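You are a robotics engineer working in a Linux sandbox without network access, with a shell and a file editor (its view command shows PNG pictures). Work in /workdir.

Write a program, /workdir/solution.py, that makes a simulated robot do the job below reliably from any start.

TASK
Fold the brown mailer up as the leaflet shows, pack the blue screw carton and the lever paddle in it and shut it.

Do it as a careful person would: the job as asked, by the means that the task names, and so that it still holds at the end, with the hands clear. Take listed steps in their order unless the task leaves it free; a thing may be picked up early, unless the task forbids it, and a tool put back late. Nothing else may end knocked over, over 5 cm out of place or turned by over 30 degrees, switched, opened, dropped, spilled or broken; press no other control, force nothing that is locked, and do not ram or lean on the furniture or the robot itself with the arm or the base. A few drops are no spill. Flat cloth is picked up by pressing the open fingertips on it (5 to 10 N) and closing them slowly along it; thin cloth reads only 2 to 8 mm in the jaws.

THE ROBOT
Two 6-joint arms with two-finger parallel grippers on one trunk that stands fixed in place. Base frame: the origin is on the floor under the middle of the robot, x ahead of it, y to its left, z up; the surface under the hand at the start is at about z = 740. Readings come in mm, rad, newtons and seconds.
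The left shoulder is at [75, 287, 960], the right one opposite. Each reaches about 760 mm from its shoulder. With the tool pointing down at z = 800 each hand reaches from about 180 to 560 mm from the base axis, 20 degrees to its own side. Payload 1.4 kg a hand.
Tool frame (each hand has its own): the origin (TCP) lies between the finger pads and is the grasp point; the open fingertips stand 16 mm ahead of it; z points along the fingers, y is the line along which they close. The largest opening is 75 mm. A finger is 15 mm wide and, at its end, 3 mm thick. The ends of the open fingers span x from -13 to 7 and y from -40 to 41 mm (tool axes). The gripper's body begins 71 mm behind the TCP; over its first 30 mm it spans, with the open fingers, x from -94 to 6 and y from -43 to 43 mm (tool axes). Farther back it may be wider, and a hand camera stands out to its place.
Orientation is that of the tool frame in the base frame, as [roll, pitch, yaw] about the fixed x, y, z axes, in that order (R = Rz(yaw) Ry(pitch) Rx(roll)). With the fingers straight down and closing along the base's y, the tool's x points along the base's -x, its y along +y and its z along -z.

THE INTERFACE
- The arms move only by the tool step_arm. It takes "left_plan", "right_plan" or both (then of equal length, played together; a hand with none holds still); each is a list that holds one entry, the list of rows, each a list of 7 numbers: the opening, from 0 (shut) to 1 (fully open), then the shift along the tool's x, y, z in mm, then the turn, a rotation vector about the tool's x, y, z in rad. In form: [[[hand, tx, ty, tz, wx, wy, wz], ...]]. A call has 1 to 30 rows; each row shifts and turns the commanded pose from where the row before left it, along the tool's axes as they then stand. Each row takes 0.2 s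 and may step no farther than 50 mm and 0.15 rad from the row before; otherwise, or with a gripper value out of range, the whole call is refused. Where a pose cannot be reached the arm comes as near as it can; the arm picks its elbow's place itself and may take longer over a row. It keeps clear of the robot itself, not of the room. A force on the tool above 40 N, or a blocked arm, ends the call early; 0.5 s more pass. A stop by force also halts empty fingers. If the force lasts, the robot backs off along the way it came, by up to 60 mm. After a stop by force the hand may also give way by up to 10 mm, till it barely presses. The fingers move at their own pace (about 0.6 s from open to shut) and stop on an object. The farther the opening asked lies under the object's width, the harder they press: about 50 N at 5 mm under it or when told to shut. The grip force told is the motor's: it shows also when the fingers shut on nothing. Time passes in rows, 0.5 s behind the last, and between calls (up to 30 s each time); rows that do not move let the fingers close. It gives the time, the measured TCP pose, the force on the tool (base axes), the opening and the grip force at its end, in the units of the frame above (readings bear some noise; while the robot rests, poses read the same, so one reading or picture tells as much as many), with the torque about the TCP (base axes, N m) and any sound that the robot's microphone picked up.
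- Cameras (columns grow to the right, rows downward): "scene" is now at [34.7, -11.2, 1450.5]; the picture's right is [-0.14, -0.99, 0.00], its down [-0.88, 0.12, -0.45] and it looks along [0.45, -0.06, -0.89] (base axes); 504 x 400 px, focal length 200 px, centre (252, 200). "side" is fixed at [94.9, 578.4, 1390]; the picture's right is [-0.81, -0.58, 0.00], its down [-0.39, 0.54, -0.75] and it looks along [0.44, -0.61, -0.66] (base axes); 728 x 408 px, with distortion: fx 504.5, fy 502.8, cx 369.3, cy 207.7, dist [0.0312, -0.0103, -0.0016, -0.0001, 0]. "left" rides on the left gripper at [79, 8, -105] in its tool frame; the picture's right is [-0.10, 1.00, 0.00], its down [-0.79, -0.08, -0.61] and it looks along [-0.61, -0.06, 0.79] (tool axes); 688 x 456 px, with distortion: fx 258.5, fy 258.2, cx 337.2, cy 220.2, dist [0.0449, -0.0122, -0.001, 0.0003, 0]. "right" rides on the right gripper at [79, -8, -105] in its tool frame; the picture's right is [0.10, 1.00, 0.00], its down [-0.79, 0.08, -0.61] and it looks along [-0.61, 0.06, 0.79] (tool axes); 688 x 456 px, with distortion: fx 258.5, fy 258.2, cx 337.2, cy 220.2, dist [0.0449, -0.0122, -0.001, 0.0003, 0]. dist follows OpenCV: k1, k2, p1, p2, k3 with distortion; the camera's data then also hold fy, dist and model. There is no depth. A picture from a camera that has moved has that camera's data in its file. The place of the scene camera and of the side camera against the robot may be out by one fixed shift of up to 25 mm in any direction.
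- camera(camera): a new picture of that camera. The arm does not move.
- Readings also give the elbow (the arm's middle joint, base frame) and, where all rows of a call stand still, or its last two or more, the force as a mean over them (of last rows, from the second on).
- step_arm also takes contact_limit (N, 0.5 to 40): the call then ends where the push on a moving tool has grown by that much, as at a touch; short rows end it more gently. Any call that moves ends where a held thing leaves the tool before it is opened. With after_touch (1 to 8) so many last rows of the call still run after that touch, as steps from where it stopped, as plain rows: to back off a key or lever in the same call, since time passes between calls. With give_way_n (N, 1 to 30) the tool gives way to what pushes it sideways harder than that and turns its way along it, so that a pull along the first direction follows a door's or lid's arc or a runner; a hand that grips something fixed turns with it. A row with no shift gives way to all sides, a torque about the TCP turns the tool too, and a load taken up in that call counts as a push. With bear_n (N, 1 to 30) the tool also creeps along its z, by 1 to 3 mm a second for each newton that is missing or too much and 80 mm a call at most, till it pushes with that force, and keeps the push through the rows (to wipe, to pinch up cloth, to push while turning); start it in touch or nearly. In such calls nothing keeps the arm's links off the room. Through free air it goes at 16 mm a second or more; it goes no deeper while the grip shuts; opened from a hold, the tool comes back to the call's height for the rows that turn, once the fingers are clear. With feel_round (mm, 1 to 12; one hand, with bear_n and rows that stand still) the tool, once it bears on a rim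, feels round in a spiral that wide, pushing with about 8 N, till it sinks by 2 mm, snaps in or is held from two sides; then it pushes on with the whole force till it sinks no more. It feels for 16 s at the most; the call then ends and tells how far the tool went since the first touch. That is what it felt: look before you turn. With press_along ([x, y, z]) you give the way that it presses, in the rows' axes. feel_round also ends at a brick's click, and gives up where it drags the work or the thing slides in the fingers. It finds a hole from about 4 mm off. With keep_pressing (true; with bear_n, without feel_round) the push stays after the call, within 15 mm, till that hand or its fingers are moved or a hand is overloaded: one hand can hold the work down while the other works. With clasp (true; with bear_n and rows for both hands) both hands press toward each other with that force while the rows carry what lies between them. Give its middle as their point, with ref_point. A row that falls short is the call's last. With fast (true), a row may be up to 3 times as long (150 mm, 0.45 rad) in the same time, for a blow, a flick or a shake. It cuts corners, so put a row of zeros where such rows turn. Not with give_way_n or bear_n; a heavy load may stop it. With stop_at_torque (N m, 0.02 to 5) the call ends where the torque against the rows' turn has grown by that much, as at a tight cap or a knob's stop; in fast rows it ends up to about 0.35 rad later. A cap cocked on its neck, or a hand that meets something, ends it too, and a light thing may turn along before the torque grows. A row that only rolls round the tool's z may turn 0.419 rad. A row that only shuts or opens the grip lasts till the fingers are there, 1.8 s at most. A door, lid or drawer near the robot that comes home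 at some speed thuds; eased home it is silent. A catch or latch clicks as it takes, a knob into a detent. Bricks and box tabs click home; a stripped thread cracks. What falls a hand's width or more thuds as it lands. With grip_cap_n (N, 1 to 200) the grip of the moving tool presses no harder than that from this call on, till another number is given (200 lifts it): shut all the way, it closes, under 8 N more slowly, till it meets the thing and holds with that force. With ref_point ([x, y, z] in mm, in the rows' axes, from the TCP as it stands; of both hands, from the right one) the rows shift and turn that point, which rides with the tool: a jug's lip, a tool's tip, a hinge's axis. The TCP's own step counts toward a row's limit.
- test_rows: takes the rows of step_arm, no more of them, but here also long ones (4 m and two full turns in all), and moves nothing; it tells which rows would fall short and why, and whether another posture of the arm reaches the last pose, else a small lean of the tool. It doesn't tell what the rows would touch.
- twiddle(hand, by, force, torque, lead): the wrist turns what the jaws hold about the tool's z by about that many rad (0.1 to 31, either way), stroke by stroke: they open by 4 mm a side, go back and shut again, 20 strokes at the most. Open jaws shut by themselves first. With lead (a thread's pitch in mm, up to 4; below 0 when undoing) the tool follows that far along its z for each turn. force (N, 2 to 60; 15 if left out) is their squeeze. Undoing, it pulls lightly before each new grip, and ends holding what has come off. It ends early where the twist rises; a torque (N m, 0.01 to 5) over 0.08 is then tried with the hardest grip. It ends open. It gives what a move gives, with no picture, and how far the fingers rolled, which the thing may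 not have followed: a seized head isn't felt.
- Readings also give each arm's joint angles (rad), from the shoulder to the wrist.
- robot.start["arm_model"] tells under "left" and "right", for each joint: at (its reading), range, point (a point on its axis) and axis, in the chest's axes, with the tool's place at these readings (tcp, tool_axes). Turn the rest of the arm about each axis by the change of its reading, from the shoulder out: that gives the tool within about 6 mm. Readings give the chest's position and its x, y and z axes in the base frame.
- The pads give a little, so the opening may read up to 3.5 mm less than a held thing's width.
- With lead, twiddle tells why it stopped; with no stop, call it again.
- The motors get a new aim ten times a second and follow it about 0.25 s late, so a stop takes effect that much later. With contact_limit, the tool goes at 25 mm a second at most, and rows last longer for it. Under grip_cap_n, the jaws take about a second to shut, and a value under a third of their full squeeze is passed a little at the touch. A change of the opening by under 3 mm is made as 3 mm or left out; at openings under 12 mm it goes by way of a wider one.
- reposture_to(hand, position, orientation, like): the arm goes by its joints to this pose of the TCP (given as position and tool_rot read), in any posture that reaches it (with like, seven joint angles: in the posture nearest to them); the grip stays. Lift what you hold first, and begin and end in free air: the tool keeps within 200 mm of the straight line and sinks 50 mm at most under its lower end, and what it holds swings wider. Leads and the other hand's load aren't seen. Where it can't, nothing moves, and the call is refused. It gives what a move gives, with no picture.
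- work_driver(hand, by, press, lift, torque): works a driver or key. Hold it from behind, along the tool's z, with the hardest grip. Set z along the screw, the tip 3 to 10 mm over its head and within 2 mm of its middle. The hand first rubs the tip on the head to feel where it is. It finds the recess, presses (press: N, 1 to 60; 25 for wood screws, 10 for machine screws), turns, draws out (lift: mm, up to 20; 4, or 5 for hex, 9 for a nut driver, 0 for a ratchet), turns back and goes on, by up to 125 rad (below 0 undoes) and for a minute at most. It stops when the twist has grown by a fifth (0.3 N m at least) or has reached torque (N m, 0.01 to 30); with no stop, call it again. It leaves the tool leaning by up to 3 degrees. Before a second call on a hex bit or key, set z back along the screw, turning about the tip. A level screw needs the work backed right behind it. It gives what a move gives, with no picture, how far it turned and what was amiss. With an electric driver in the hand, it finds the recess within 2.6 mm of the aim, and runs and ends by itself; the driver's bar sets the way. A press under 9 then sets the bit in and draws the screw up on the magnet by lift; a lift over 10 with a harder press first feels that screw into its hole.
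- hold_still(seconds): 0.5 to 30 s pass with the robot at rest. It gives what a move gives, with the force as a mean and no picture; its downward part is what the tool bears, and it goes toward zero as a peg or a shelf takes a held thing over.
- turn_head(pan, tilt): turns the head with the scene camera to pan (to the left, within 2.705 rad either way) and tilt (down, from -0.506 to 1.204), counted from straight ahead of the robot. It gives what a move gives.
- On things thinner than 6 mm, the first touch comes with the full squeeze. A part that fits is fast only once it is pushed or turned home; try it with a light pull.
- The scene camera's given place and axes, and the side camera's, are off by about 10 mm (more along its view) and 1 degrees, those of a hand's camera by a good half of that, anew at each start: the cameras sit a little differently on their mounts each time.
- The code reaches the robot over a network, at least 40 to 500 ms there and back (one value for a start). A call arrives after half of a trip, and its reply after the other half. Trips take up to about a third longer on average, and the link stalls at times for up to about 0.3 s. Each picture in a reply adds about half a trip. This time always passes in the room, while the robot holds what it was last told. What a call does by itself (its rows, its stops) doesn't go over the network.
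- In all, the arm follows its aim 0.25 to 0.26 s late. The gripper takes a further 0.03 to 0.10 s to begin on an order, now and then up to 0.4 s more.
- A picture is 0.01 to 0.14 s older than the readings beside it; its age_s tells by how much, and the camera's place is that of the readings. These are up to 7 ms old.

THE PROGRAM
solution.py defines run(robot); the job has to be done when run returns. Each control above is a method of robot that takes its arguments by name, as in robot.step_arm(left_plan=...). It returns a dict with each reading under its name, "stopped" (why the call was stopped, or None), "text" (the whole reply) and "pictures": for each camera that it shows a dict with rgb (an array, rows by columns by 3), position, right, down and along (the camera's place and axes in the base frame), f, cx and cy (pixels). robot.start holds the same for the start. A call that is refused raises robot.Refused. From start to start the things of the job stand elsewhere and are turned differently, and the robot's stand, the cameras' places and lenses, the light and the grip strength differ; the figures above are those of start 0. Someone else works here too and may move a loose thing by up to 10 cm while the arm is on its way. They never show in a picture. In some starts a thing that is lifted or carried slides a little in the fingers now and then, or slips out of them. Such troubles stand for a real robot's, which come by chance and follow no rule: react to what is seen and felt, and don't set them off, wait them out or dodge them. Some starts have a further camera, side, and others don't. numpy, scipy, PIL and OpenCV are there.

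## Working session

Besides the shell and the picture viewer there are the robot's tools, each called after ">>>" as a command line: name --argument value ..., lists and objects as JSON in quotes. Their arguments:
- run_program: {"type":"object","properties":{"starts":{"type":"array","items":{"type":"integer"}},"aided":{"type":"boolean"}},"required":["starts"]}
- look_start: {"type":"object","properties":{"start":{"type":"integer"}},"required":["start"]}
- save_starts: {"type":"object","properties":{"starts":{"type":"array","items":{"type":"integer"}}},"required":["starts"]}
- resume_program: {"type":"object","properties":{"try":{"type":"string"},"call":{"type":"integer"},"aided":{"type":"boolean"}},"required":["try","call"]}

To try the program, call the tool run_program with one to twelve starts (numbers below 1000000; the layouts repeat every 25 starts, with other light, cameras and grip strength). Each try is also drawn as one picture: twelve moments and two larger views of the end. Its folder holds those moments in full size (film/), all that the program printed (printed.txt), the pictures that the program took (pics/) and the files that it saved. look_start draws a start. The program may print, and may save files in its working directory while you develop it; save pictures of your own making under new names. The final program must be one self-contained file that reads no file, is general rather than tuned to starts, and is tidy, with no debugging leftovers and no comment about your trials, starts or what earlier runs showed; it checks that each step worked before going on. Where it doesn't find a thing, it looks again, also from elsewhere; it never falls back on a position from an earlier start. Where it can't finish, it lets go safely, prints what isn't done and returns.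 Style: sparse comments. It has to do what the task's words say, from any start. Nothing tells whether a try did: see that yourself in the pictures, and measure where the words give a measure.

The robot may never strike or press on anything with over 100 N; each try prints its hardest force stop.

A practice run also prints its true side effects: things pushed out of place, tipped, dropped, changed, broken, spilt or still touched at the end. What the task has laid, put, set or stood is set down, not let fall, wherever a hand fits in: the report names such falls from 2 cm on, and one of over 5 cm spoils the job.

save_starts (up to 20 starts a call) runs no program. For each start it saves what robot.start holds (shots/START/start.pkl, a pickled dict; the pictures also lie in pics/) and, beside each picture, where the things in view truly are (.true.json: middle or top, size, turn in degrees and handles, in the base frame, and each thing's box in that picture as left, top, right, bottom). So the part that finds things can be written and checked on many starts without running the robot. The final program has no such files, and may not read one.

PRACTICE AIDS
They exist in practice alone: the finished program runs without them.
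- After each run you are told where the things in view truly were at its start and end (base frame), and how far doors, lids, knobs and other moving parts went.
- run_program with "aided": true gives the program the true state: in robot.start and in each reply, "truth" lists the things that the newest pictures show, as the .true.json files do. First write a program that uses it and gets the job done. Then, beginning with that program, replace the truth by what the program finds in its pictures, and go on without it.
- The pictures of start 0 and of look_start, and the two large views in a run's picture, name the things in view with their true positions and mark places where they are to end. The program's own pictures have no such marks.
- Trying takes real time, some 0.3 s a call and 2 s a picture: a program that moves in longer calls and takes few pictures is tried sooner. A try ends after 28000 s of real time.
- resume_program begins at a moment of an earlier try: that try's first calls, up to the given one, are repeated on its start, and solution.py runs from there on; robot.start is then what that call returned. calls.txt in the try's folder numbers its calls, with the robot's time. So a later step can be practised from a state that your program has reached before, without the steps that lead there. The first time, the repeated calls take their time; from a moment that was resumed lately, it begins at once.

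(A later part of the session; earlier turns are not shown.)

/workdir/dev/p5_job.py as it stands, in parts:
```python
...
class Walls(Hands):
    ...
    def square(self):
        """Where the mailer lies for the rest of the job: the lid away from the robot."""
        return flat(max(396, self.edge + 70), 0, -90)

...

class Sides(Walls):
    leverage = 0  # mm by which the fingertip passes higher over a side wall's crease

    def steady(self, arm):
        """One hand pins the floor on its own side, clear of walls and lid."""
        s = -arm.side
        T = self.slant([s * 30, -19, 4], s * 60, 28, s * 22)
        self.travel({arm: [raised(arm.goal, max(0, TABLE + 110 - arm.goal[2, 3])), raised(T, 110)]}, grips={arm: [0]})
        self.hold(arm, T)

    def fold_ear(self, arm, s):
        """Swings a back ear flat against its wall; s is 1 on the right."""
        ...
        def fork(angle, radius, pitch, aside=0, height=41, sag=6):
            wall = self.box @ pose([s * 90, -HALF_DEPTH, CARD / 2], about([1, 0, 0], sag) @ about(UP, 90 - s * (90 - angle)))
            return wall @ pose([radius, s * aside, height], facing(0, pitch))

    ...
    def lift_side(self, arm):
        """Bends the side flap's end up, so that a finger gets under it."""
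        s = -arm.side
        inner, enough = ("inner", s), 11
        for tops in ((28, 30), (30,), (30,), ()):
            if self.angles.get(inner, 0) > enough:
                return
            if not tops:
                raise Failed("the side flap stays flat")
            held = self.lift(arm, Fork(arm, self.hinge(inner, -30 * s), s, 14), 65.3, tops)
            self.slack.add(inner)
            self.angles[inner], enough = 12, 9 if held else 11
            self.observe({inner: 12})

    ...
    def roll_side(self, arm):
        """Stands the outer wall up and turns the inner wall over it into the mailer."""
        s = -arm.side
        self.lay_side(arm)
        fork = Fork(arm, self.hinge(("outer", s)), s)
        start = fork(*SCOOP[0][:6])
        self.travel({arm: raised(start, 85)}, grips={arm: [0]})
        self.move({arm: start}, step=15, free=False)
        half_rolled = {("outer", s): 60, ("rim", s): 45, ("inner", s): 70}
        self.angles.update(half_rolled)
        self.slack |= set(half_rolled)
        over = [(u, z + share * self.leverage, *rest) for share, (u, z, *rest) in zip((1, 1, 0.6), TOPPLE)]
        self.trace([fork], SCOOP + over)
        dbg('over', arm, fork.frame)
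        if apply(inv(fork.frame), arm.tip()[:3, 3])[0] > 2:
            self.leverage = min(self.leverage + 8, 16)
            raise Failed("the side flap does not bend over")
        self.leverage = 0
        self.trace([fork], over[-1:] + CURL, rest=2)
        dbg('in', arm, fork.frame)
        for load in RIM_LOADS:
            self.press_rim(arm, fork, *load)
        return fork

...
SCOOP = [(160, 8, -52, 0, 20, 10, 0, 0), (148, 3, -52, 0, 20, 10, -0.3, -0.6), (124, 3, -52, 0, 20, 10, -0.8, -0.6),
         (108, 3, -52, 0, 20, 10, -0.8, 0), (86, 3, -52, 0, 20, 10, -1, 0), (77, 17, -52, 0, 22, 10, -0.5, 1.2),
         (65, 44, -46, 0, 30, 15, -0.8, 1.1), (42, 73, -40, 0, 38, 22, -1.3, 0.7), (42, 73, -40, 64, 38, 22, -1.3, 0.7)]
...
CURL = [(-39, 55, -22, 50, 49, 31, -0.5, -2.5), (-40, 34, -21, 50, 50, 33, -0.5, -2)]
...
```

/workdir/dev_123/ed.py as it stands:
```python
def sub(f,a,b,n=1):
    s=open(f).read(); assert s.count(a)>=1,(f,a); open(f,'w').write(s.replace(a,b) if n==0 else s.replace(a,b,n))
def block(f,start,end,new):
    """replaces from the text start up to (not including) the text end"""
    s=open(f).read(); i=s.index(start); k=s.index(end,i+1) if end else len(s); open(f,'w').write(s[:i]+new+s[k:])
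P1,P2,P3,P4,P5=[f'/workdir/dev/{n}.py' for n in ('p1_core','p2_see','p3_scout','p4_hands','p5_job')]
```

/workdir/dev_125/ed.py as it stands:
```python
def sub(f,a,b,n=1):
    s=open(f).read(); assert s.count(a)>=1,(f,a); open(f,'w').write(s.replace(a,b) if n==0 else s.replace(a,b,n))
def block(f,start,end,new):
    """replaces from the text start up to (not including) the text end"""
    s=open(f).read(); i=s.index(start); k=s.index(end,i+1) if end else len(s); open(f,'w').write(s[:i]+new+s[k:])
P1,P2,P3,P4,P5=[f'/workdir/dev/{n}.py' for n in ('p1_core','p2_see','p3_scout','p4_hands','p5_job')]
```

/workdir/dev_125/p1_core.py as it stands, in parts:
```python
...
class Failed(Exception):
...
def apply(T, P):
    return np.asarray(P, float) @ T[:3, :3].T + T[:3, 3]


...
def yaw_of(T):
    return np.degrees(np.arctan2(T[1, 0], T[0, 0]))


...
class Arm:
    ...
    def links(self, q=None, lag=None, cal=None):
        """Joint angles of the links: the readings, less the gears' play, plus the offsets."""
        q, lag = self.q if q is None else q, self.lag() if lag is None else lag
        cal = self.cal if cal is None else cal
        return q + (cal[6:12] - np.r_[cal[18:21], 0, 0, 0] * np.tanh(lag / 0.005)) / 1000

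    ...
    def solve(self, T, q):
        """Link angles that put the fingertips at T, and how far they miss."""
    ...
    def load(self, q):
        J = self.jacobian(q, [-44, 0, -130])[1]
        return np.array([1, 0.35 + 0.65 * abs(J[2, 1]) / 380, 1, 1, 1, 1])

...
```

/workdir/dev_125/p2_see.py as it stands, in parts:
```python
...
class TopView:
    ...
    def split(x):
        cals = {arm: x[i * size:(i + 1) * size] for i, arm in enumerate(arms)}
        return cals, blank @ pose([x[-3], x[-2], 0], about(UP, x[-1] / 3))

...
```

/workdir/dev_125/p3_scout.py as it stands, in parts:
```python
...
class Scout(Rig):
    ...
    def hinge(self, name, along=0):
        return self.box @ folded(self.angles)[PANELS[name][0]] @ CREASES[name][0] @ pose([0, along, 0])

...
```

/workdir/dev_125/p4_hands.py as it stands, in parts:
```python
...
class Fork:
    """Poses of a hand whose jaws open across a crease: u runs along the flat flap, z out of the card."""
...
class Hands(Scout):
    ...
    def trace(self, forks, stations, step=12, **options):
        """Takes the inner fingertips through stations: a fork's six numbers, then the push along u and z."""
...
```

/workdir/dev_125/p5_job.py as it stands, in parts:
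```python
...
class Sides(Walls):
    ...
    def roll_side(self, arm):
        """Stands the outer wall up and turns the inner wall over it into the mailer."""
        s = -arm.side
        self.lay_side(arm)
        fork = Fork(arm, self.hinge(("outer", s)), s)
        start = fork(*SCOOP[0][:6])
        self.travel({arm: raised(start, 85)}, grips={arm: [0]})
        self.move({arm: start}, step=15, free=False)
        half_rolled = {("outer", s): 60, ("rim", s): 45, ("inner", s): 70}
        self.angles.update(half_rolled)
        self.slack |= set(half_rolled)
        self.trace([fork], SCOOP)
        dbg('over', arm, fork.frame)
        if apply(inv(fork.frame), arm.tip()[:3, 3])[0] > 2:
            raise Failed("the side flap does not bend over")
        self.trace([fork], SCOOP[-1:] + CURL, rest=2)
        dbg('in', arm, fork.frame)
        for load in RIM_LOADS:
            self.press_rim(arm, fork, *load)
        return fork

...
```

View /workdir/v/four.jpg

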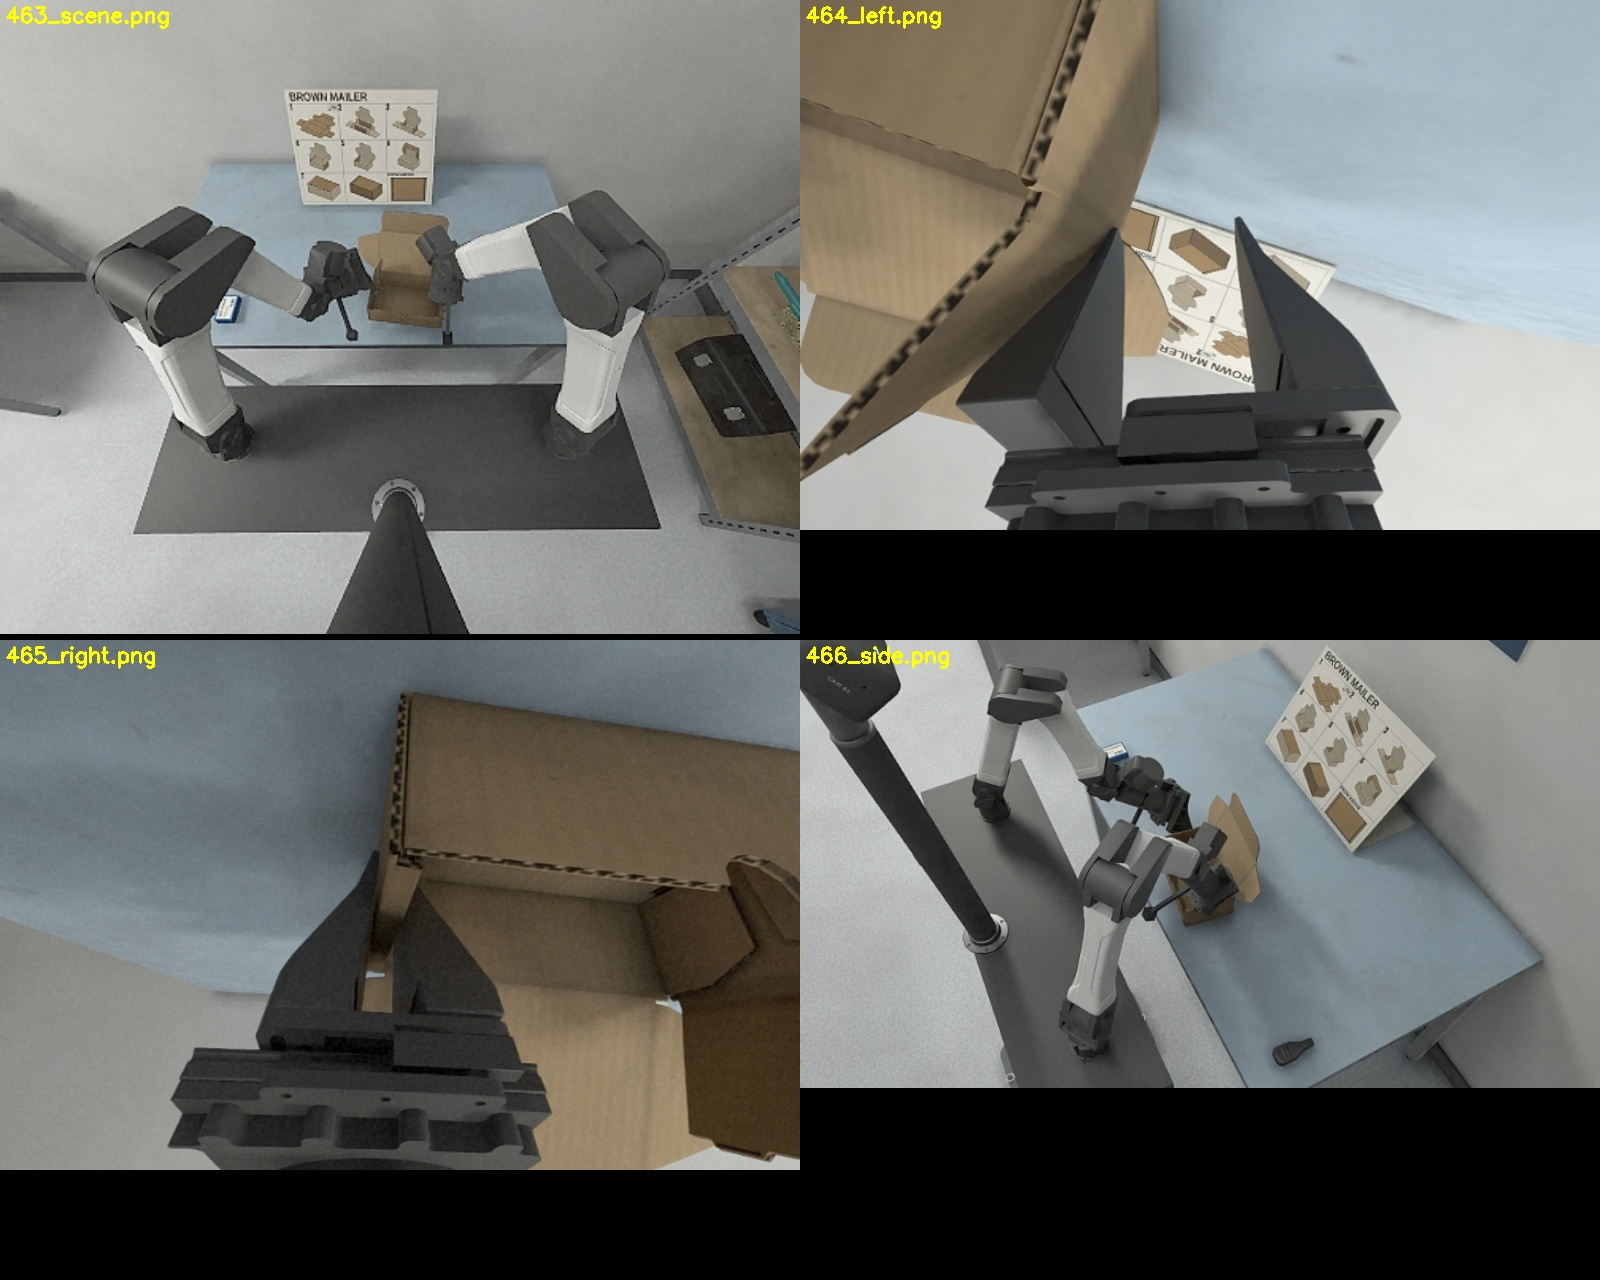

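```bash
cd /workdir && python - <<'E'
import cv2,glob,numpy as np
fs=sorted(glob.glob('/workdir/runs/129_start137/pics/*_left.png'))[-4:]
ims=[]
for f in fs:
    im=cv2.imread(f); im=(255*(im/255.)**0.75).astype(np.uint8)
    cv2.putText(im,f.split('/')[-1],(5,22),0,0.7,(0,255,255),2); ims.append(im)
cv2.imwrite('/workdir/v/four2.jpg',np.vstack([np.hstack(ims[:2]),np.hstack(ims[2:])]))
E
sed -n 398,470p dev/p1_core.py; grep -n "def observe" -A45 dev/p3_scout.py; grep -n "def ensure" -A28 dev/p5_job.py; grep -n "def retreat" -A25 dev/p*.py
```

```text
    def travel(self, goals, **options):
        """Goes by the joints, rising on the way where the fingertips would dip."""
        paths = {}
        for arm, poses in goals.items():
            paths[arm], start = [], arm.goal
            a = arm.solve(start, arm.links())[0]
            for end in poses if isinstance(poses, list) else [poses]:
                b = arm.solve(end, a)[0]
                distance, angle = gap(start, end)
                count = 1 + int(max(distance / 40, angle / 0.125))
                for t in np.arange(1, count) / count:
                    T = arm.footing(arm.cal) @ arm.chain(a + (b - a) * t)[0] @ pose(TIP)
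                    lifted = raised(T, max(0, min(start[2, 3], end[2, 3]) - T[2, 3]))
                    paths[arm].append(lifted if arm.solve(lifted, a + (b - a) * t)[1] < 5 else T)
                paths[arm].append(end)
                a, start = b, end
        self.follow(paths, free=True, **options)

    def trim(self, arms):
        aims = {}
        for arm in arms:
            miss = arm.solve(arm.goal, arm.links())[0] - arm.links()
            fresh = arm.aims([arm.goal], np.zeros((1, 3)))[0]
            onward = (miss * arm.lag() > 0) & (np.abs(arm.lag()) > 0.5 * np.abs(fresh - arm.q - miss))
            aims[arm] = [np.where(onward, arm.aim + miss, fresh)] * 2
        self.send(aims)

    def jaws(self, grips, **options):
        self.send({arm: [arm.aim] * 2 for arm in grips}, {arm: [g] for arm, g in grips.items()}, **options)

    def look(self, arm=None):
        name = arm.name if arm else "scene"
        picture = Picture(self.robot.camera(camera=name)["pictures"][name])
        if arm:
            T, J = arm.jacobian(arm.q)
            now = picture.place @ inv(arm.mount)
            arm.q = arm.q + np.linalg.solve(J, np.r_[now[:3, 3] - T[:3, 3], turn_of(now[:3, :3] @ T[:3, :3].T)])
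            picture.arm, picture.q, picture.lag, picture.place = arm, arm.q.copy(), arm.lag(), arm.camera()
        return picture


# ---------------------------------------------------------------- pictures

class Picture:
    arm = cache = small = None

    def __init__(self, data):
        self.rgb = np.asarray(data["rgb"])
        self.focal = np.array([data["f"], data.get("fy", data["f"])])
        self.centre = np.array([data["cx"], data["cy"]])
        self.dist = np.array(data.get("dist", [0] * 5), float)
        axes = Rotation.from_matrix(np.array([data["right"], data["down"], data["along"]]).T).as_matrix()
        self.place = pose(data["position"], axes)

    def project(self, P, place=None):
        T = self.place if place is None else place
        c = (np.asarray(P, float) - T[:3, 3]) @ T[:3, :3]
        x, y = (c[..., i] / np.maximum(c[..., 2], 1e-2) for i in (0, 1))
        k1, k2, p1, p2, _ = self.dist
        r = np.minimum(x * x + y * y, 3.2)
        k = 1 + k1 * r + k2 * r * r
        xy = np.stack([x * k + 2 * p1 * x * y + p2 * (r + 2 * x * x), y * k + p1 * (r + 2 * y * y) + 2 * p2 * x * y], -1)
        return self.centre + self.focal * xy

    def sample(self, image, uv, outside=np.nan):
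        uv = np.clip(uv, -1e4, 1e4).astype(np.float32)
        return cv2.remap(image, uv[..., 0], uv[..., 1], cv2.INTER_LINEAR, borderValue=(outside,) * 3)

    def channels(self):
        """Brightness, red over blue, and that ratio relative to the card's, as told from the table's."""
        if self.cache is None:
            rgb = cv2.GaussianBlur(self.rgb.astype(np.float32), (0, 0), 0.7)
            light, red = rgb.mean(2) + 8, rgb[..., 0] - rgb[..., 2]
54:    def observe(self, loose=None, hands=()):
55-        """Updates the mailer's place and the loose creases, given with how many degrees each may be off; tells how far it had moved."""
56-        pictures, before = [self.scene(), *map(self.look, hands)], self.box
57-        free = {**dict.fromkeys(self.slack, 8), **(loose or {})}
58-        fits = [fit_mailer(pictures, *scan_mailer(pictures, self.box, self.angles, free, shift), free, 8, [0] + [1.5] * len(hands))
59-                for shift in (0.1, 6, 35)]
60-        fit = max(fits, key=lambda f: f.share - moved(before, f.box) / 2000)
61-        report(self, pictures, fit, loose)
62-        if fit.share < 0.2:
63-            if min(gap(arm.goal, self.box)[0] for arm in self.arms) < 300:  # an arm hides it
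64-                return 0
65-            raise Failed("the mailer is not in sight")
66-        self.box = fit.box
67-        self.angles.update({name: fit.angles[name] for name in loose or ()})
68-        return moved(before, self.box)
69-
70-    def viewpoint(self, arm, target, height, swing, lean, sway):
71-        """A pose from which the hand's camera sees the target above its own fingers."""
72-        spot = target + height * UP
73-        for _ in range(4):
74-            T = arm.leaning(spot, arm.bearing(spot) + arm.side * swing, lean, arm.side * sway)
75-            camera = T @ pose(-TIP) @ arm.mount
76-            ray = camera[:3, :3] @ [0, -0.3, 1]
77-            spot = spot + 0.8 * (target - camera[:3, 3] - ray * (target[2] - camera[2, 3]) / ray[2])
78-            spot[0] = max(spot[0], 280)
79-        return T
80-
81-    def survey(self, arm):
82-        """One hand looks at the flat blank from several sides."""
83-        middle, pictures = apply(self.box, [0, 50, 0]), []
84-        for dx, dy, *station in STATIONS:
85-            with suppress(Failed):  # a picture from wherever the hand has got to serves as well
86-                self.travel({arm: self.viewpoint(arm, middle + [dx, arm.side * dy, 0], *station)}, grips={arm: [1]})
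87-            pictures.append(self.look(arm))
88-        self.park(arm)
89-        starts, views = [self.box @ pose([x, y, 0]) for x in (-60, -30, 0, 30, 60) for y in (-60, -30, 0, 30, 60)], []
90-        blank = max((fit_mailer(pictures[:1], B, {}, {}, 20, [0], (30, 20, 12, 8, 4)) for B in starts), key=lambda f: f.share).box
91-        for picture in pictures:
92-            fit = fit_mailer([picture], blank, {}, {}, 0, [15], (30, 20, 12, 8, 4, 3, 3))
93-            if fit.share > 0.25:
94-                views.append((picture, inv(blank) @ fit.cameras[0], fit.covariance[3:, 3:]))
95-        self.tips[arm] = fingertip_pixels(pictures)
96-        return views
97-
98-    def calibrate(self):
99-        views = self.survey(self.left) + self.survey(self.right)
827:    def ensure(self, what, step, *arguments):
828-        """Does a step again until it tells that it has worked."""
829-        for _ in range(5):
830-            mark(self, what)
831-            try:
832-                if step(*arguments):
833-                    return
834-            except Failed as error:
835-                note('FAILED', what, error)
836-                print(f"Trouble while trying to {what}: {error}")
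837-                self.let_all_go()
838-                if self.eye is not None:
839-                    with suppress(Failed):
840-                        self.observe(dict.fromkeys(self.slack, 15))
841-        raise Failed(f"could not {what}")
842-
843-    def steps(self):
844-        """The job in its order: what each step is called, what does it, and with what."""
845-        items = (CARTON, PADDLE)
846-        make_room = [(f"move the {item.name} aside", self.clear_away, item) for item in items] + [("move the mailer within reach", self.draw_near)]
847-        return [
848-            ("find the flat mailer", self.find_blank),
849-            ("calibrate the arms", self.calibrate),
850-            *make_room * 2,
851-            ("lift the front wall", self.stand_front),
852-            ("turn the mailer sideways", self.turn_sideways),
853-            ("lift the tuck flap", self.lift_tuck),
854-            ("raise the back wall", self.raise_back),
855-            ("raise the front wall", self.raise_front),
```

View /workdir/v/four2.jpg

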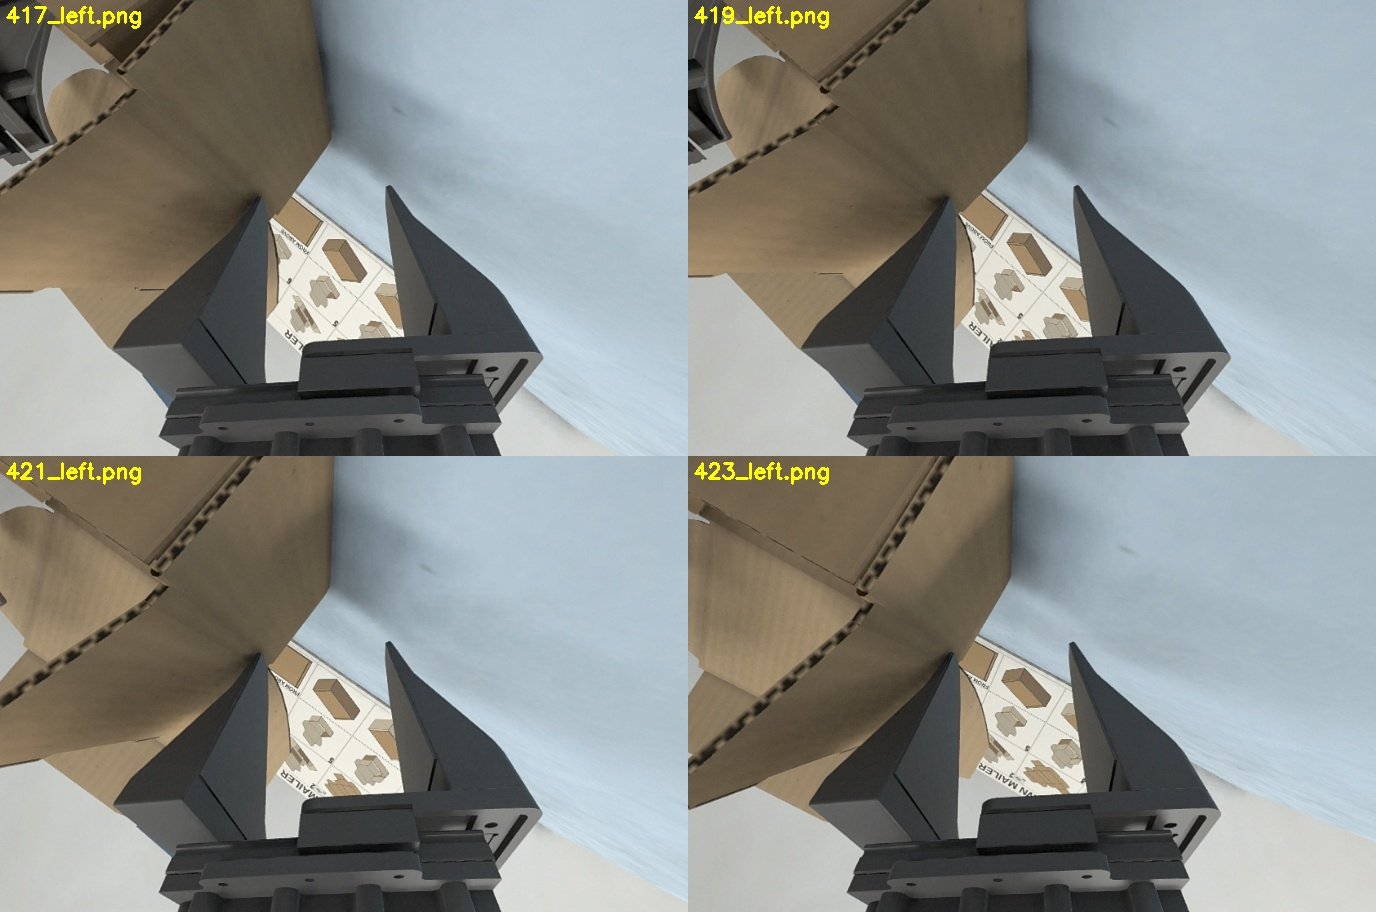

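```bash
cd /workdir && grep -n "cannot reach" -B12 -A12 dev/p1_core.py | sed -n 50,110p; cat dry.py | head -40
```

```text
252-            way = np.where(np.abs(moved) > slack, np.sign(moved), way)
253-            extreme = np.where(moved * way > 0, q, extreme)
254-            ahead, behind = self.drag[1] * self.load(q) + play, self.drag[-1] * self.load(q) - play
255-            lead = np.where(way > 0, ahead, np.where(way < 0, behind, np.clip(self.lag(), 0.6 * behind, 0.6 * ahead)))
256-            lead += self.jacobian(q, TIP)[1][:len(push)].T @ push / 1000 / STIFFNESS
257-            out.append(np.clip(q - self.cal[6:12] / 1000 + lead, self.range[:, 0] + 0.004, self.range[:, 1] - 0.004))
258-        self.way = way
259-        return out
260-
261-    def learn(self, before):
262-        """Updates the friction from a move through free air."""
"""offline reach / clearance check of the whole job on the saved layouts"""
import sys,pickle,traceback; sys.path.insert(0,'/workdir/dev')
import numpy as np, harness, coll, glob, json
m=harness.load(); harness.DRY[0]=True
def truth(k):
    T={}
    for f in glob.glob(f'/workdir/shots/{k}/pics/*.true.json'):
        d=json.load(open(f)); d=d if isinstance(d,list) else d.get('things',d)
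        for t in d: T[t['name']]=t
    return T
EDGES={}
class Dry:
    Refused=Exception
    def __getattr__(s,k): return lambda **kw:{}
GOAL={}; ROWS=[0]; SEEN=set()
def send(self,aims,grips=None,**o):
    worst=[]; hits=[(99,)]
    for i in range(max(map(len,aims.values()))):
        for arm,q in aims.items():
            arm.aim=q[min(i,len(q)-1)]
            if grips and arm in grips: arm.grip=grips[arm][min(i,len(grips[arm])-1)]; arm.opening=75*arm.grip
        L,R=self.arms; worst.append(coll.clear(L,L.aim,L.grip,R,R.aim,R.grip))
        if FREE[0] and self.box is not None and self.slack:
            for arm in aims: hits.append(coll.to_box(m,arm,arm.aim,arm.grip,self.box,self.angles,rmin=0))
    w=np.min(worst,0); ROWS[0]+=len(worst)+4
    where=' '.join(f'{f.name}:{f.lineno}' for f in traceback.extract_stack() if ('p3' in f.filename or 'p4' in f.filename or 'p5' in f.filename) and f.name!='ensure')
    if w.min()<LIMIT and where not in SEEN: SEEN.add(where); print('  !! clearance arms/platform',w,where)
    h=min(hits,key=lambda h:h[0])
    if h[0]<BOXLIM and where+'b' not in SEEN: SEEN.add(where+'b'); print('  !! mailer',h,where)
    for arm,q in aims.items(): arm.q=arm.solve(GOAL.get(arm,arm.goal),q[-1])[0]-arm.cal[6:12]/1000
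LIMIT=0; FREE=[False]; BOXLIM=6
f0=m.Rig.follow
def follow(self,paths,*a,**k): GOAL.update({x:p[-1] for x,p in paths.items()}); FREE[0]=k.get('free') and '-b' in sys.argv; f0(self,paths,*a,**k); FREE[0]=False
m.Rig.follow=follow; m.Rig.send=send; m.Rig.take=lambda s,r:r; m.Rig.look=lambda s,a=None:None
def observe(self,loose=None,hands=()):
    for k in loose or ():
        if k[0]=='inner': self.angles[k]=16
        if k=='lid' and self.angles[k]==88: self.angles[k]=91
    if self.angles.get('front')==38: self.angles['front']=LIFTED[0]
    return 0
```

```bash
cd /workdir && grep -n "cannot reach" dev/*.py; sed -n 236,252p dev/p1_core.py; grep -n "def let_all_go" -A25 dev/p*.py; grep -n "def clamp_side" -A10 dev/p5_job.py;  grep -n "def park" -A25 dev/p*.py
```

```text
dev/p1_core.py:212:        raise Failed(f"the {self.name} hand cannot reach {np.round(spot)}")
dev/p1_core.py:221:        raise Failed(f"the {self.name} hand cannot reach {np.round(T[:3, 3])}")
dev/p1_core.py:250:                raise Failed(f"the {self.name} hand cannot reach {np.round(T[:3, 3])}")
        q = self.solve(T, self.links())[0]
        J = self.jacobian(q, TIP)[1]
        give = J[:3] @ (J[2] / 1000 / STIFFNESS)
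        return min(most, 100 / np.linalg.norm(give))

    def aims(self, path, pushes):
        """Motor aims along a path of fingertip poses, leading each joint by its friction."""
        q = self.links()
        extreme, way, out = q.copy(), np.zeros(6), []
        slack = np.array([1.2, 1.5, 1.5, 3, 4, 6]) / 1000
        play = np.r_[self.cal[18:21], 0, 0, 0] / 1000
        for T, push in zip(path, pushes):
            q, miss = self.solve(T, q)
            if miss > 12:
                raise Failed(f"the {self.name} hand cannot reach {np.round(T[:3, 3])}")
            moved = q - extreme
            way = np.where(np.abs(moved) > slack, np.sign(moved), way)
dev/p5_job.py:815:    def let_all_go(self):
dev/p5_job.py-816-        with suppress(Failed):
dev/p5_job.py-817-            self.put_back()
dev/p5_job.py-818-        for arm in sorted(self.arms, key=lambda arm: arm.press):
dev/p5_job.py-819-            with suppress(Failed):
dev/p5_job.py-820-                if arm.grasp is not None:  # rising would drag the lid along
dev/p5_job.py-821-                    self.leave_flap(arm, self.wing_fork(arm, 0, -17))
dev/p5_job.py-822-                self.let_go(arm, min(1, arm.opening / 75 + 0.4), 110)
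dev/p5_job.py-823-        for arm in self.arms:
dev/p5_job.py-824-            with suppress(Failed):
dev/p5_job.py-825-                self.park(arm)
dev/p5_job.py-826-
dev/p5_job.py-827-    def ensure(self, what, step, *arguments):
dev/p5_job.py-828-        """Does a step again until it tells that it has worked."""
dev/p5_job.py-829-        for _ in range(5):
dev/p5_job.py-830-            mark(self, what)
dev/p5_job.py-831-            try:
dev/p5_job.py-832-                if step(*arguments):
dev/p5_job.py-833-                    return
dev/p5_job.py-834-            except Failed as error:
dev/p5_job.py-835-                note('FAILED', what, error)
dev/p5_job.py-836-                print(f"Trouble while trying to {what}: {error}")
dev/p5_job.py-837-                self.let_all_go()
dev/p5_job.py-838-                if self.eye is not None:
dev/p5_job.py-839-                    with suppress(Failed):
dev/p5_job.py-840-                        self.observe(dict.fromkeys(self.slack, 15))
385:    def clamp_side(self, arm):
386-        """Takes the finished side wall between the jaws and holds the mailer down by it."""
387-        s = -arm.side
388-        T = self.at(s * 89.5, 0, 30, 0, 24)
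389-        self.travel({arm: [raised(arm.goal, max(0, TABLE + 100 - arm.goal[2, 3])), raised(T, 70)]}, grips={arm: [0.5]}, grip_cap_n=200)
390-        self.move({arm: T}, step=18, free=False)
391-        self.pinch(arm, 25, "side wall", 4, 18)
392-        self.slide(arm, self.square())
393-        self.bear(arm, 16)
394-
395-    def fold_ears(self, arm):
dev/p3_scout.py:32:    def parked(self, arm):
dev/p3_scout.py-33-        return pose([270, arm.side * 450, 960], facing(arm.side * 10))
dev/p3_scout.py-34-
dev/p3_scout.py:35:    def park(self, *arms):
dev/p3_scout.py-36-        self.travel({arm: [arm.above(arm.goal, max(150, arm.goal[2, 3] - TABLE)), self.parked(arm)] for arm in arms or self.arms})
dev/p3_scout.py-37-
dev/p3_scout.py-38-    def scene(self):
dev/p3_scout.py-39-        picture = self.look()
dev/p3_scout.py-40-        if self.eye is not None:
dev/p3_scout.py-41-            picture.place = self.eye
dev/p3_scout.py-42-        return picture
dev/p3_scout.py-43-
dev/p3_scout.py-44-    def find_blank(self):
dev/p3_scout.py-45-        self.park()
dev/p3_scout.py-46-        for pan, tilt in ((0, 1.1), (0.25, 1.0), (-0.25, 1.0)):
dev/p3_scout.py-47-            self.take(self.robot.turn_head(pan=pan, tilt=tilt))
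dev/p3_scout.py-48-            picture = self.look()
dev/p3_scout.py-49-            blank = search_blank(picture)
dev/p3_scout.py-50-            if blank is not None:
dev/p3_scout.py-51-                self.box = fit_mailer([picture], blank, {}, {}, 20, [0]).box
dev/p3_scout.py-52-                return True
dev/p3_scout.py-53-
dev/p3_scout.py-54-    def observe(self, loose=None, hands=()):
dev/p3_scout.py-55-        """Updates the mailer's place and the loose creases, given with how many degrees each may be off; tells how far it had moved."""
dev/p3_scout.py-56-        pictures, before = [self.scene(), *map(self.look, hands)], self.box
dev/p3_scout.py-57-        free = {**dict.fromkeys(self.slack, 8), **(loose or {})}
dev/p3_scout.py-58-        fits = [fit_mailer(pictures, *scan_mailer(pictures, self.box, self.angles, free, shift), free, 8, [0] + [1.5] * len(hands))
dev/p3_scout.py-59-                for shift in (0.1, 6, 35)]
dev/p3_scout.py-60-        fit = max(fits, key=lambda f: f.share - moved(before, f.box) / 2000)
```

```bash
cd /workdir && sed -n 1,72p dev/harness.py | grep -n "ck_\|pickle" ; grep -n "def mark" -A10 dev/harness.py; grep -n "def begin" -A16 dev/harness.py; grep -n "def solve" -A28 dev/p1_core.py; ls runs/128_start137
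```

```text
2:import os, sys, pickle, types, glob, time, traceback
37:        pickle.dump(([p],dict(KNOW),job.box,dict(job.angles),None,getattr(job,'gauge',None),set(job.slack)),open(f'obs_{job.robot.n}.pkl','wb'))
58:    pickle.dump((job,w.n),open(f'ck_{w.n}.pkl','wb')); job.robot=w
63:    else: job,n=pickle.load(open(glob.glob(f'/workdir/runs/{ck[0]:03d}_*{ck[2] if ck[2:] else str()}/ck_{ck[1]}.pkl')[0],'rb')); job.robot=Wrap(robot,n)
55:def mark(job,name):
56-    if DRY[0]: return
57-    w=job.robot; job.robot=None
58-    pickle.dump((job,w.n),open(f'ck_{w.n}.pkl','wb')); job.robot=w
59-    note('==',name,'call',w.n,'t',w.last.get('time_s'))
60-def begin(robot,m,ck=None):
61-    LOG[0]=open('log.txt','w')
62-    if ck is None: job=m.Job(Wrap(robot))
63-    else: job,n=pickle.load(open(glob.glob(f'/workdir/runs/{ck[0]:03d}_*{ck[2] if ck[2:] else str()}/ck_{ck[1]}.pkl')[0],'rb')); job.robot=Wrap(robot,n)
64-    JOB[0]=job; return job
65-JOB=[None]
60:def begin(robot,m,ck=None):
61-    LOG[0]=open('log.txt','w')
62-    if ck is None: job=m.Job(Wrap(robot))
63-    else: job,n=pickle.load(open(glob.glob(f'/workdir/runs/{ck[0]:03d}_*{ck[2] if ck[2:] else str()}/ck_{ck[1]}.pkl')[0],'rb')); job.robot=Wrap(robot,n)
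64-    JOB[0]=job; return job
65-JOB=[None]
66-def guard(f):
67-    def run(robot):
68-        t=time.time()
69-        try: f(robot)
70-        except Exception: note(traceback.format_exc()[-900:])
71-        finally: sheet(); JOB[0] and mark(JOB[0],'end'); note('real s',time.time()-t,{k:np.round(v) for k,v in TIMES.items()})
72-    return run
73-DRY=[False]; ROWS=[0]; TRACE=[]
74-
75-def dbg(tag,arm=None,frame=None,cams=()):
76-    """logs true angles and the arm's tip (and tilt) in a frame"""
170:    def solve(self, T, q):
171-        """Link angles that put the fingertips at T, and how far they miss."""
172-        T = inv(self.footing(self.cal)) @ T
173-        limits = self.range + self.cal[6:12, None] / 1000 + [0.05, -0.05]
174-        limits[2, 0] = BENT_ELBOW
175-        weight = np.array([1, 1, 1, 200, 200, 200.0])
176-        for _ in range(50):
177-            F, J = self.jacobian(q, TIP)
178-            error = np.r_[T[:3, 3] - F[:3, 3], turn_of(T[:3, :3] @ F[:3, :3].T)] * weight
179-            if np.linalg.norm(error) < 0.05:
180-                break
181-            J = J * weight[:, None]
182-            for _ in range(2):
183-                step = np.linalg.solve(J.T @ J + 25 * np.eye(6), J.T @ error)
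184-                blocked = (q <= limits[:, 0]) & (step < 0) | (q >= limits[:, 1]) & (step > 0)
185-                if not blocked.any():
186-                    break
187-                J[:, blocked] = 0
188-            if np.abs(step).max() < 1e-5:
189-                break
190-            q = np.clip(q + step * min(1, 0.4 / np.abs(step).max()), limits[:, 0], limits[:, 1])
191-        return q, np.linalg.norm(error)
192-
193-    def reaches(self, T, berth=0):
194-        """Whether the fingertips get to T with camera and wrist clear of the robot's own platform."""
195-        q, miss = self.solve(T, self.links())
196-        F, axes, points = self.chain(q)
197-        wrist = apply(F, [-44, 0, -166])
198-        parts = np.array([(F @ self.mount)[:3, 3], wrist, points[3], wrist + 68 * unit(axes[4] * (axes[4] @ (points[4] - wrist)))])
calls.txt
ck_319.pkl
ck_355.pkl
ck_381.pkl
ck_400.pkl
ck_415.pkl
ck_435.pkl
film
film.png
log.txt
obs_327.pkl
obs_329.pkl
obs_344.pkl
obs_355.pkl
obs_363.pkl
obs_381.pkl
obs_389.pkl
obs_400.pkl
obs_408.pkl
obs_415.pkl
obs_422.pkl
obs_435.pkl
pics
printed.txt
sheet0.jpg
solution.py
```

```bash
cd /workdir && cat > t1.py <<'E'
import sys,pickle; sys.path.insert(0,'/workdir/dev')
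import numpy as np, harness, coll
np.set_printoptions(precision=2,suppress=True,linewidth=170)
m=harness.load()
for n in (319,355,381,400,415,435):
    j,_=pickle.load(open(f'runs/128_start137/ck_{n}.pkl','rb')); L=j.left
    print(n,'q',L.q,'goal',L.goal[:3,3],'box',j.box[:2,3],round(m.yaw_of(j.box),1))
    j.box=j.square()
    f=m.Fork(L,j.hinge(("outer",-1)),-1); q=L.links()
    for st in [m.SCOOP[0],m.SCOOP[4],m.SCOOP[7],m.SCOOP[8]]+m.TOPPLE+m.CURL:
        for lev in (0,16):
            T=f(st[0],st[1]+lev,*st[2:6]); q,miss=L.solve(T,q)
            if n==400: print('   ',st[:2],lev,T[:3,3],q,round(miss,1))
print(L.range.T)
E
python t1.py; grep -n "def square" -A6 dev/p*.py
```

```text
319 q [0.66 0.26 2.04 0.28 1.83 0.5 ] goal [406.72  85.68 854.01] box [389.92 -13.62] -87.8
355 q [-0.59  0.04  1.84  1.19  1.55 -0.43] goal [270. 450. 960.] box [412.78 -19.87] -96.8
381 q [-0.59  0.04  1.83  1.21  1.55 -0.43] goal [270. 450. 960.] box [411.   -30.53] -97.5
400 q [-0.59  0.05  1.82  1.2   1.54 -0.42] goal [270. 450. 960.] box [409.49 -20.74] -96.6
    (160, 8) 0 [406.  253.2 749.5] [-0.31  0.76  2.18  0.02  0.61 -0.05] 0.0
    (160, 8) 16 [406.  253.2 765.5] [-0.31  0.7   2.19  0.07  0.61 -0.05] 0.0
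    (86, 3) 0 [406.  179.2 744.5] [-0.08  0.75  2.33 -0.4   0.69  0.31] 0.0
    (86, 3) 16 [406.  179.2 760.5] [-0.08  0.68  2.34 -0.35  0.69  0.31] 0.0
    (42, 73) 0 [418.  135.2 814.5] [ 0.21  0.33  2.62 -0.69  1.19  0.64] 0.0
    (42, 73) 16 [418.  135.2 830.5] [ 0.21  0.25  2.61 -0.6   1.19  0.64] 0.0
    (42, 73) 0 [418.   159.71 793.93] [ 0.12  0.42  2.64 -0.77  1.12  0.57] 0.0
    (42, 73) 16 [418.   159.71 809.93] [ 0.12  0.34  2.63 -0.69  1.12  0.57] 0.0
    (-4, 86) 0 [423.   112.22 805.27] [ 0.28  0.46  2.65 -0.96  1.25  0.76] 0.0
    (-4, 86) 16 [423.   112.22 821.27] [ 0.28  0.37  2.65 -0.88  1.25  0.76] 0.0
    (-24, 85) 0 [426.    93.77 809.29] [ 0.44  0.39  2.62 -0.85  1.51  0.74] 0.0
    (-24, 85) 16 [426.    93.77 825.29] [ 0.44  0.31  2.62 -0.76  1.51  0.74] 0.0
    (-38, 75) 0 [426.    78.76 805.51] [ 0.58  0.37  2.55 -0.7   1.74  0.69] 0.0
    (-38, 75) 16 [426.    78.76 821.51] [ 0.58  0.3   2.54 -0.62  1.74  0.69] 0.0
    (-39, 55) 0 [427.    77.38 787.13] [ 0.61  0.46  2.53 -0.76  1.8   0.67] 0.0
    (-39, 55) 16 [427.    77.38 803.13] [ 0.61  0.38  2.53 -0.68  1.8   0.67] 0.0
    (-40, 34) 0 [429.    76.54 766.54] [ 0.62  0.56  2.52 -0.86  1.83  0.66] 0.0
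    (-40, 34) 16 [429.    76.54 782.54] [ 0.62  0.49  2.52 -0.79  1.83  0.66] 0.0
415 q [-0.59  0.04  1.84  1.19  1.55 -0.43] goal [270. 450. 960.] box [396.7   -0.46] -91.5
435 q [-0.62 -0.    1.85  1.18  1.53 -0.44] goal [270. 450. 960.] box [399.81   1.45] -93.4
[[-2.58 -1.54  0.03 -1.54  0.03 -2.06]
 [ 3.02  2.06  3.05  1.54  3.11  2.06]]
dev/p5_job.py:12:    def square(self):
dev/p5_job.py-13-        """Where the mailer lies for the rest of the job: the lid away from the robot."""
dev/p5_job.py-14-        return flat(max(396, self.edge + 70), 0, -90)
dev/p5_job.py-15-
dev/p5_job.py-16-    def lid_side(self):
dev/p5_job.py-17-        return 1 if wrap(yaw_of(self.box) + 90) > 0 else -1
dev/p5_job.py-18-
```

```bash
cd /workdir && cp dev_125/p5_job.py dev/p5_job.py && cd dev && python - <<'E'
from ed import *
sub(P5,'''class Sides(Walls):
''','''class Sides(Walls):
    leverage = 1.07  # by how much the fingertip's way round a side wall's crease is widened

''')
sub(P5,'''        start = fork(*SCOOP[0][:6])
''','''        scoop = [(u * self.leverage, z * self.leverage, *rest) for u, z, *rest in SCOOP]
        start = fork(*scoop[0][:6])
''')
sub(P5,'''        self.trace([fork], SCOOP)
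        dbg('over', arm, fork.frame)
        if apply(inv(fork.frame), arm.tip()[:3, 3])[0] > 2:
            raise Failed("the side flap does not bend over")
        self.trace([fork], SCOOP[-1:] + CURL, rest=2)
''','''        self.trace([fork], scoop)
        dbg('over', arm, fork.frame)
        if apply(inv(fork.frame), arm.tip()[:3, 3])[0] > -5:  # a fingertip on the crease itself only shoves the mailer
            self.leverage = min(self.leverage + 0.09, 1.25)
            raise Failed("the side flap does not bend over")
        self.leverage = Sides.leverage
        self.trace([fork], scoop[-1:] + CURL, rest=2)
''')
sub(P5,'''            if self.angles.get(inner, 0) > enough:
''','''            if self.angles.get(inner, 0) > enough or self.angles.get(("outer", s), 0) > 25:
''')
E
cd .. && python mres.py 126_137:319:11-11 123_104:242:10-11 123_106:242:10-11 119_97:259:10-11 116_86:230:10-11 119_99:252:10-11 123_109:285:10-11 && grep -n "def scan_mailer" -A32 dev/p2_see.py
```

```text
{658.0: ((126, 319, 'start137'), 11.0, 11.0), 566.6: ((123, 242, 'start104'), 10.0, 11.0), 478.3: ((123, 242, 'start106'), 10.0, 11.0), 578.6: ((119, 259, 'start97'), 10.0, 11.0), 478.4: ((116, 230, 'start86'), 10.0, 11.0), 523.0: ((119, 252, 'start99'), 10.0, 11.0), 641.3: ((123, 285, 'start109'), 10.0, 11.0)}
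192:def scan_mailer(pictures, box, angles, loose, shift):
193-    """A coarse search, one number at a time, for where the mailer's shape covers the most card."""
194-    spread = np.array([shift, shift, shift / 2, *loose.values()], float)
195-
196-    def state(x):
197-        return box @ pose([x[0], x[1], 0], about(UP, x[2])), {**angles, **{n: angles.get(n, 0) + d for n, d in zip(loose, x[3:])}}
198-
199-    x = np.zeros(len(spread))
200-    for width in (3, 2, 1):
201-        for k in np.argsort(-spread, kind="stable")[:(spread >= 4).sum()]:
202-            tries = [x + d * spread[k] * np.eye(len(x))[k] for d in np.linspace(-width, width, 15)]
203-            x = max(tries, key=lambda t: overlap(pictures, *state(t)) - ((t / spread) ** 2).sum())
204-    return state(x)
205-
206-
207-class TopView:
208-    """A picture laid out on a level plane; what it does not show, or what the gripper may hide, is nan."""
209-
210-    def __init__(self, picture, z, x, y, size):
211-        self.size = size
212-        X, Y = np.meshgrid(np.arange(*x, size), np.arange(*y, size), indexing="ij")
213-        self.points = np.stack([X, Y, np.full(X.shape, z)], -1)
214-        uv = picture.project(self.points)
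215-        if picture.arm:
216-            uv[uv[..., 1] > picture.project(TIP, picture.arm.mount)[1] + 10] = -1
217-        self.light, _, self.tone = (picture.sample(c, uv) for c in picture.channels())
218-
219-    def spread(self, image, operation, mm):
220-        return cv2.morphologyEx(np.nan_to_num(image).astype(np.float32), operation, np.ones((2 * int(mm / self.size) + 1,) * 2, np.uint8))
221-
222-    def search(self, inside, shapes, border, smear=(0, 0)):
223-        """The best place and turn for a flat shape on the map inside, with a score up to 1."""
224-        half = int((max(np.linalg.norm(shape[:, :2], axis=1).max() for shape in shapes) + border + np.hypot(*smear)) / self.size) + 1
```

>>> resume_program --try "126_start137" --call 319 --aided true

```text
start 137: the program ran to its end; ended at 811 s after 84 calls; force stops 0; side effects: none; picture: runs/130_start137/film.png
truly, at the start (base frame, mm): brown mailer middle [435.0, 82.0, 741.0], turned -103.0 degrees; blue screw carton middle [395.0, 345.0, 750.0], turned -47.0 degrees; brown mailer inside top [439.0, 81.0, 743.0], turned -103.0 degrees; lever paddle middle [666.0, -160.0, 748.0], turned -92.0 degrees; brown mailer left front ear middle [376.0, 214.0, 741.0], turned to -0.0 degrees (shut 90.0, open 0.0); brown mailer left wall top middle [472.0, 239.0, 741.0], turned to 0.0 degrees (shut 90.0, open 0.0); brown mailer left outer wall middle [464.0, 204.0, 741.0], turned to -0.0 degrees (shut 90.0, open 0.0); brown mailer left inner wall middle [480.0, 274.0, 741.0], turned to 0.0 degrees (shut 90.0, open 0.0); brown mailer front wall middle [348.0, 102.0, 741.0], turned to 0.0 degrees (shut 90.0, open 0.0); brown mailer left back ear middle [547.0, 173.0, 741.0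], turned to 0.0 degrees (shut 90.0, open 0.0); brown mailer back wall middle [522.0, 61.0, 741.0], turned to -0.0 degrees (shut 90.0, open 0.0); brown mailer right front ear middle [323.0, -10.0, 741.0], turned to -0.0 degrees (shut 90.0, open 0.0); brown mailer left lid wing middle [631.0, 144.0, 741.0], turned to 0.0 degrees (shut 90.0, open 0.0); brown mailer right outer wall middle [406.0, -41.0, 741.0], turned to -0.0 degrees (shut 90.0, open 0.0); brown mailer lid middle [607.0, 41.0, 741.0], turned to -0.0 degrees (shut 90.0, open 0.0); brown mailer right back ear middle [494.0, -50.0, 741.0], turned to 0.0 degrees (shut 90.0, open 0.0)
truly, at the end (base frame, mm): brown mailer middle [396.0, -9.0, 741.0], turned -94.0 degrees; blue screw carton middle [395.0, 451.0, 750.0], turned -1.0 degrees; brown mailer inside top [400.0, -10.0, 743.0], turned -94.0 degrees; lever paddle middle [409.0, -457.0, 748.0], turned 177.0 degrees; brown mailer right lid wing middle [469.0, -120.0, 857.0], turned to 0.1 degrees (shut 90.0, open 0.0); brown mailer right wall top middle [390.0, -99.0, 807.0], turned to 82.2 degrees (shut 90.0, open 0.0); brown mailer left wall top middle [401.0, 81.0, 807.0], turned to 82.8 degrees (shut 90.0, open 0.0); brown mailer left front ear middle [369.0, 82.0, 773.0], turned to 89.5 degrees (shut 90.0, open 0.0); brown mailer right outer wall middle [390.0, -103.0, 774.0], turned to 89.6 degrees (shut 90.0, open 0.0); brown mailer left lid wing middle [482.0, 91.0, 857.0], turned to -1.4 degrees (shut 90.0, open 0.0); brown mailer left outer wall middle [401.0, 84.0, 774.0], turned to 89.6 degrees (shut 90.0, open 0.0); brown mailer right inner wall middle [390.0, -96.0, 775.0], turned to 97.1 degrees (shut 90.0, open 0.0); brown mailer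 left inner wall middle [401.0, 77.0, 775.0], turned to 96.5 degrees (shut 90.0, open 0.0); brown mailer right back ear middle [422.0, -101.0, 773.0], turned to 89.5 degrees (shut 90.0, open 0.0); brown mailer left back ear middle [433.0, 79.0, 773.0], turned to 89.5 degrees (shut 90.0, open 0.0)
truly, parts that move: brown mailer left front ear turns from 90 (shut) to 0 (open) degrees: -0 at the start, -0 to 91.4 on the way, 89.5 at the end; brown mailer left wall top turns from 90 (shut) to 0 (open) degrees: 0 at the start, 0 to 99.1 on the way, 82.8 at the end; brown mailer left outer wall turns from 90 (shut) to 0 (open) degrees: -0 at the start, -0.6 to 90.6 on the way, 89.6 at the end; brown mailer left inner wall turns from 90 (shut) to 0 (open) degrees: 0 at the start, 0 to 110.9 on the way, 96.5 at the end; brown mailer front wall turns from 90 (shut) to 0 (open) degrees: 0 at the start, 0 to 89.2 on the way, 89.2 at the end; brown mailer left back ear turns from 90 (shut) to 0 (open) degrees: 0 at the start, 0 to 92.8 on the way, 89.5 at the end; brown mailer back wall turns from 90 (shut) to 0 (open) degrees: -0 at the start, -0 to 89.1 on the way, 89.1 at the end; brown mailer right front ear turns from 90 (shut) to 0 (open) degrees: -0 at the start, -0 to -0 on the way, -0 at the end
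Trouble while trying to roll the left side: the side flap does not bend over
```

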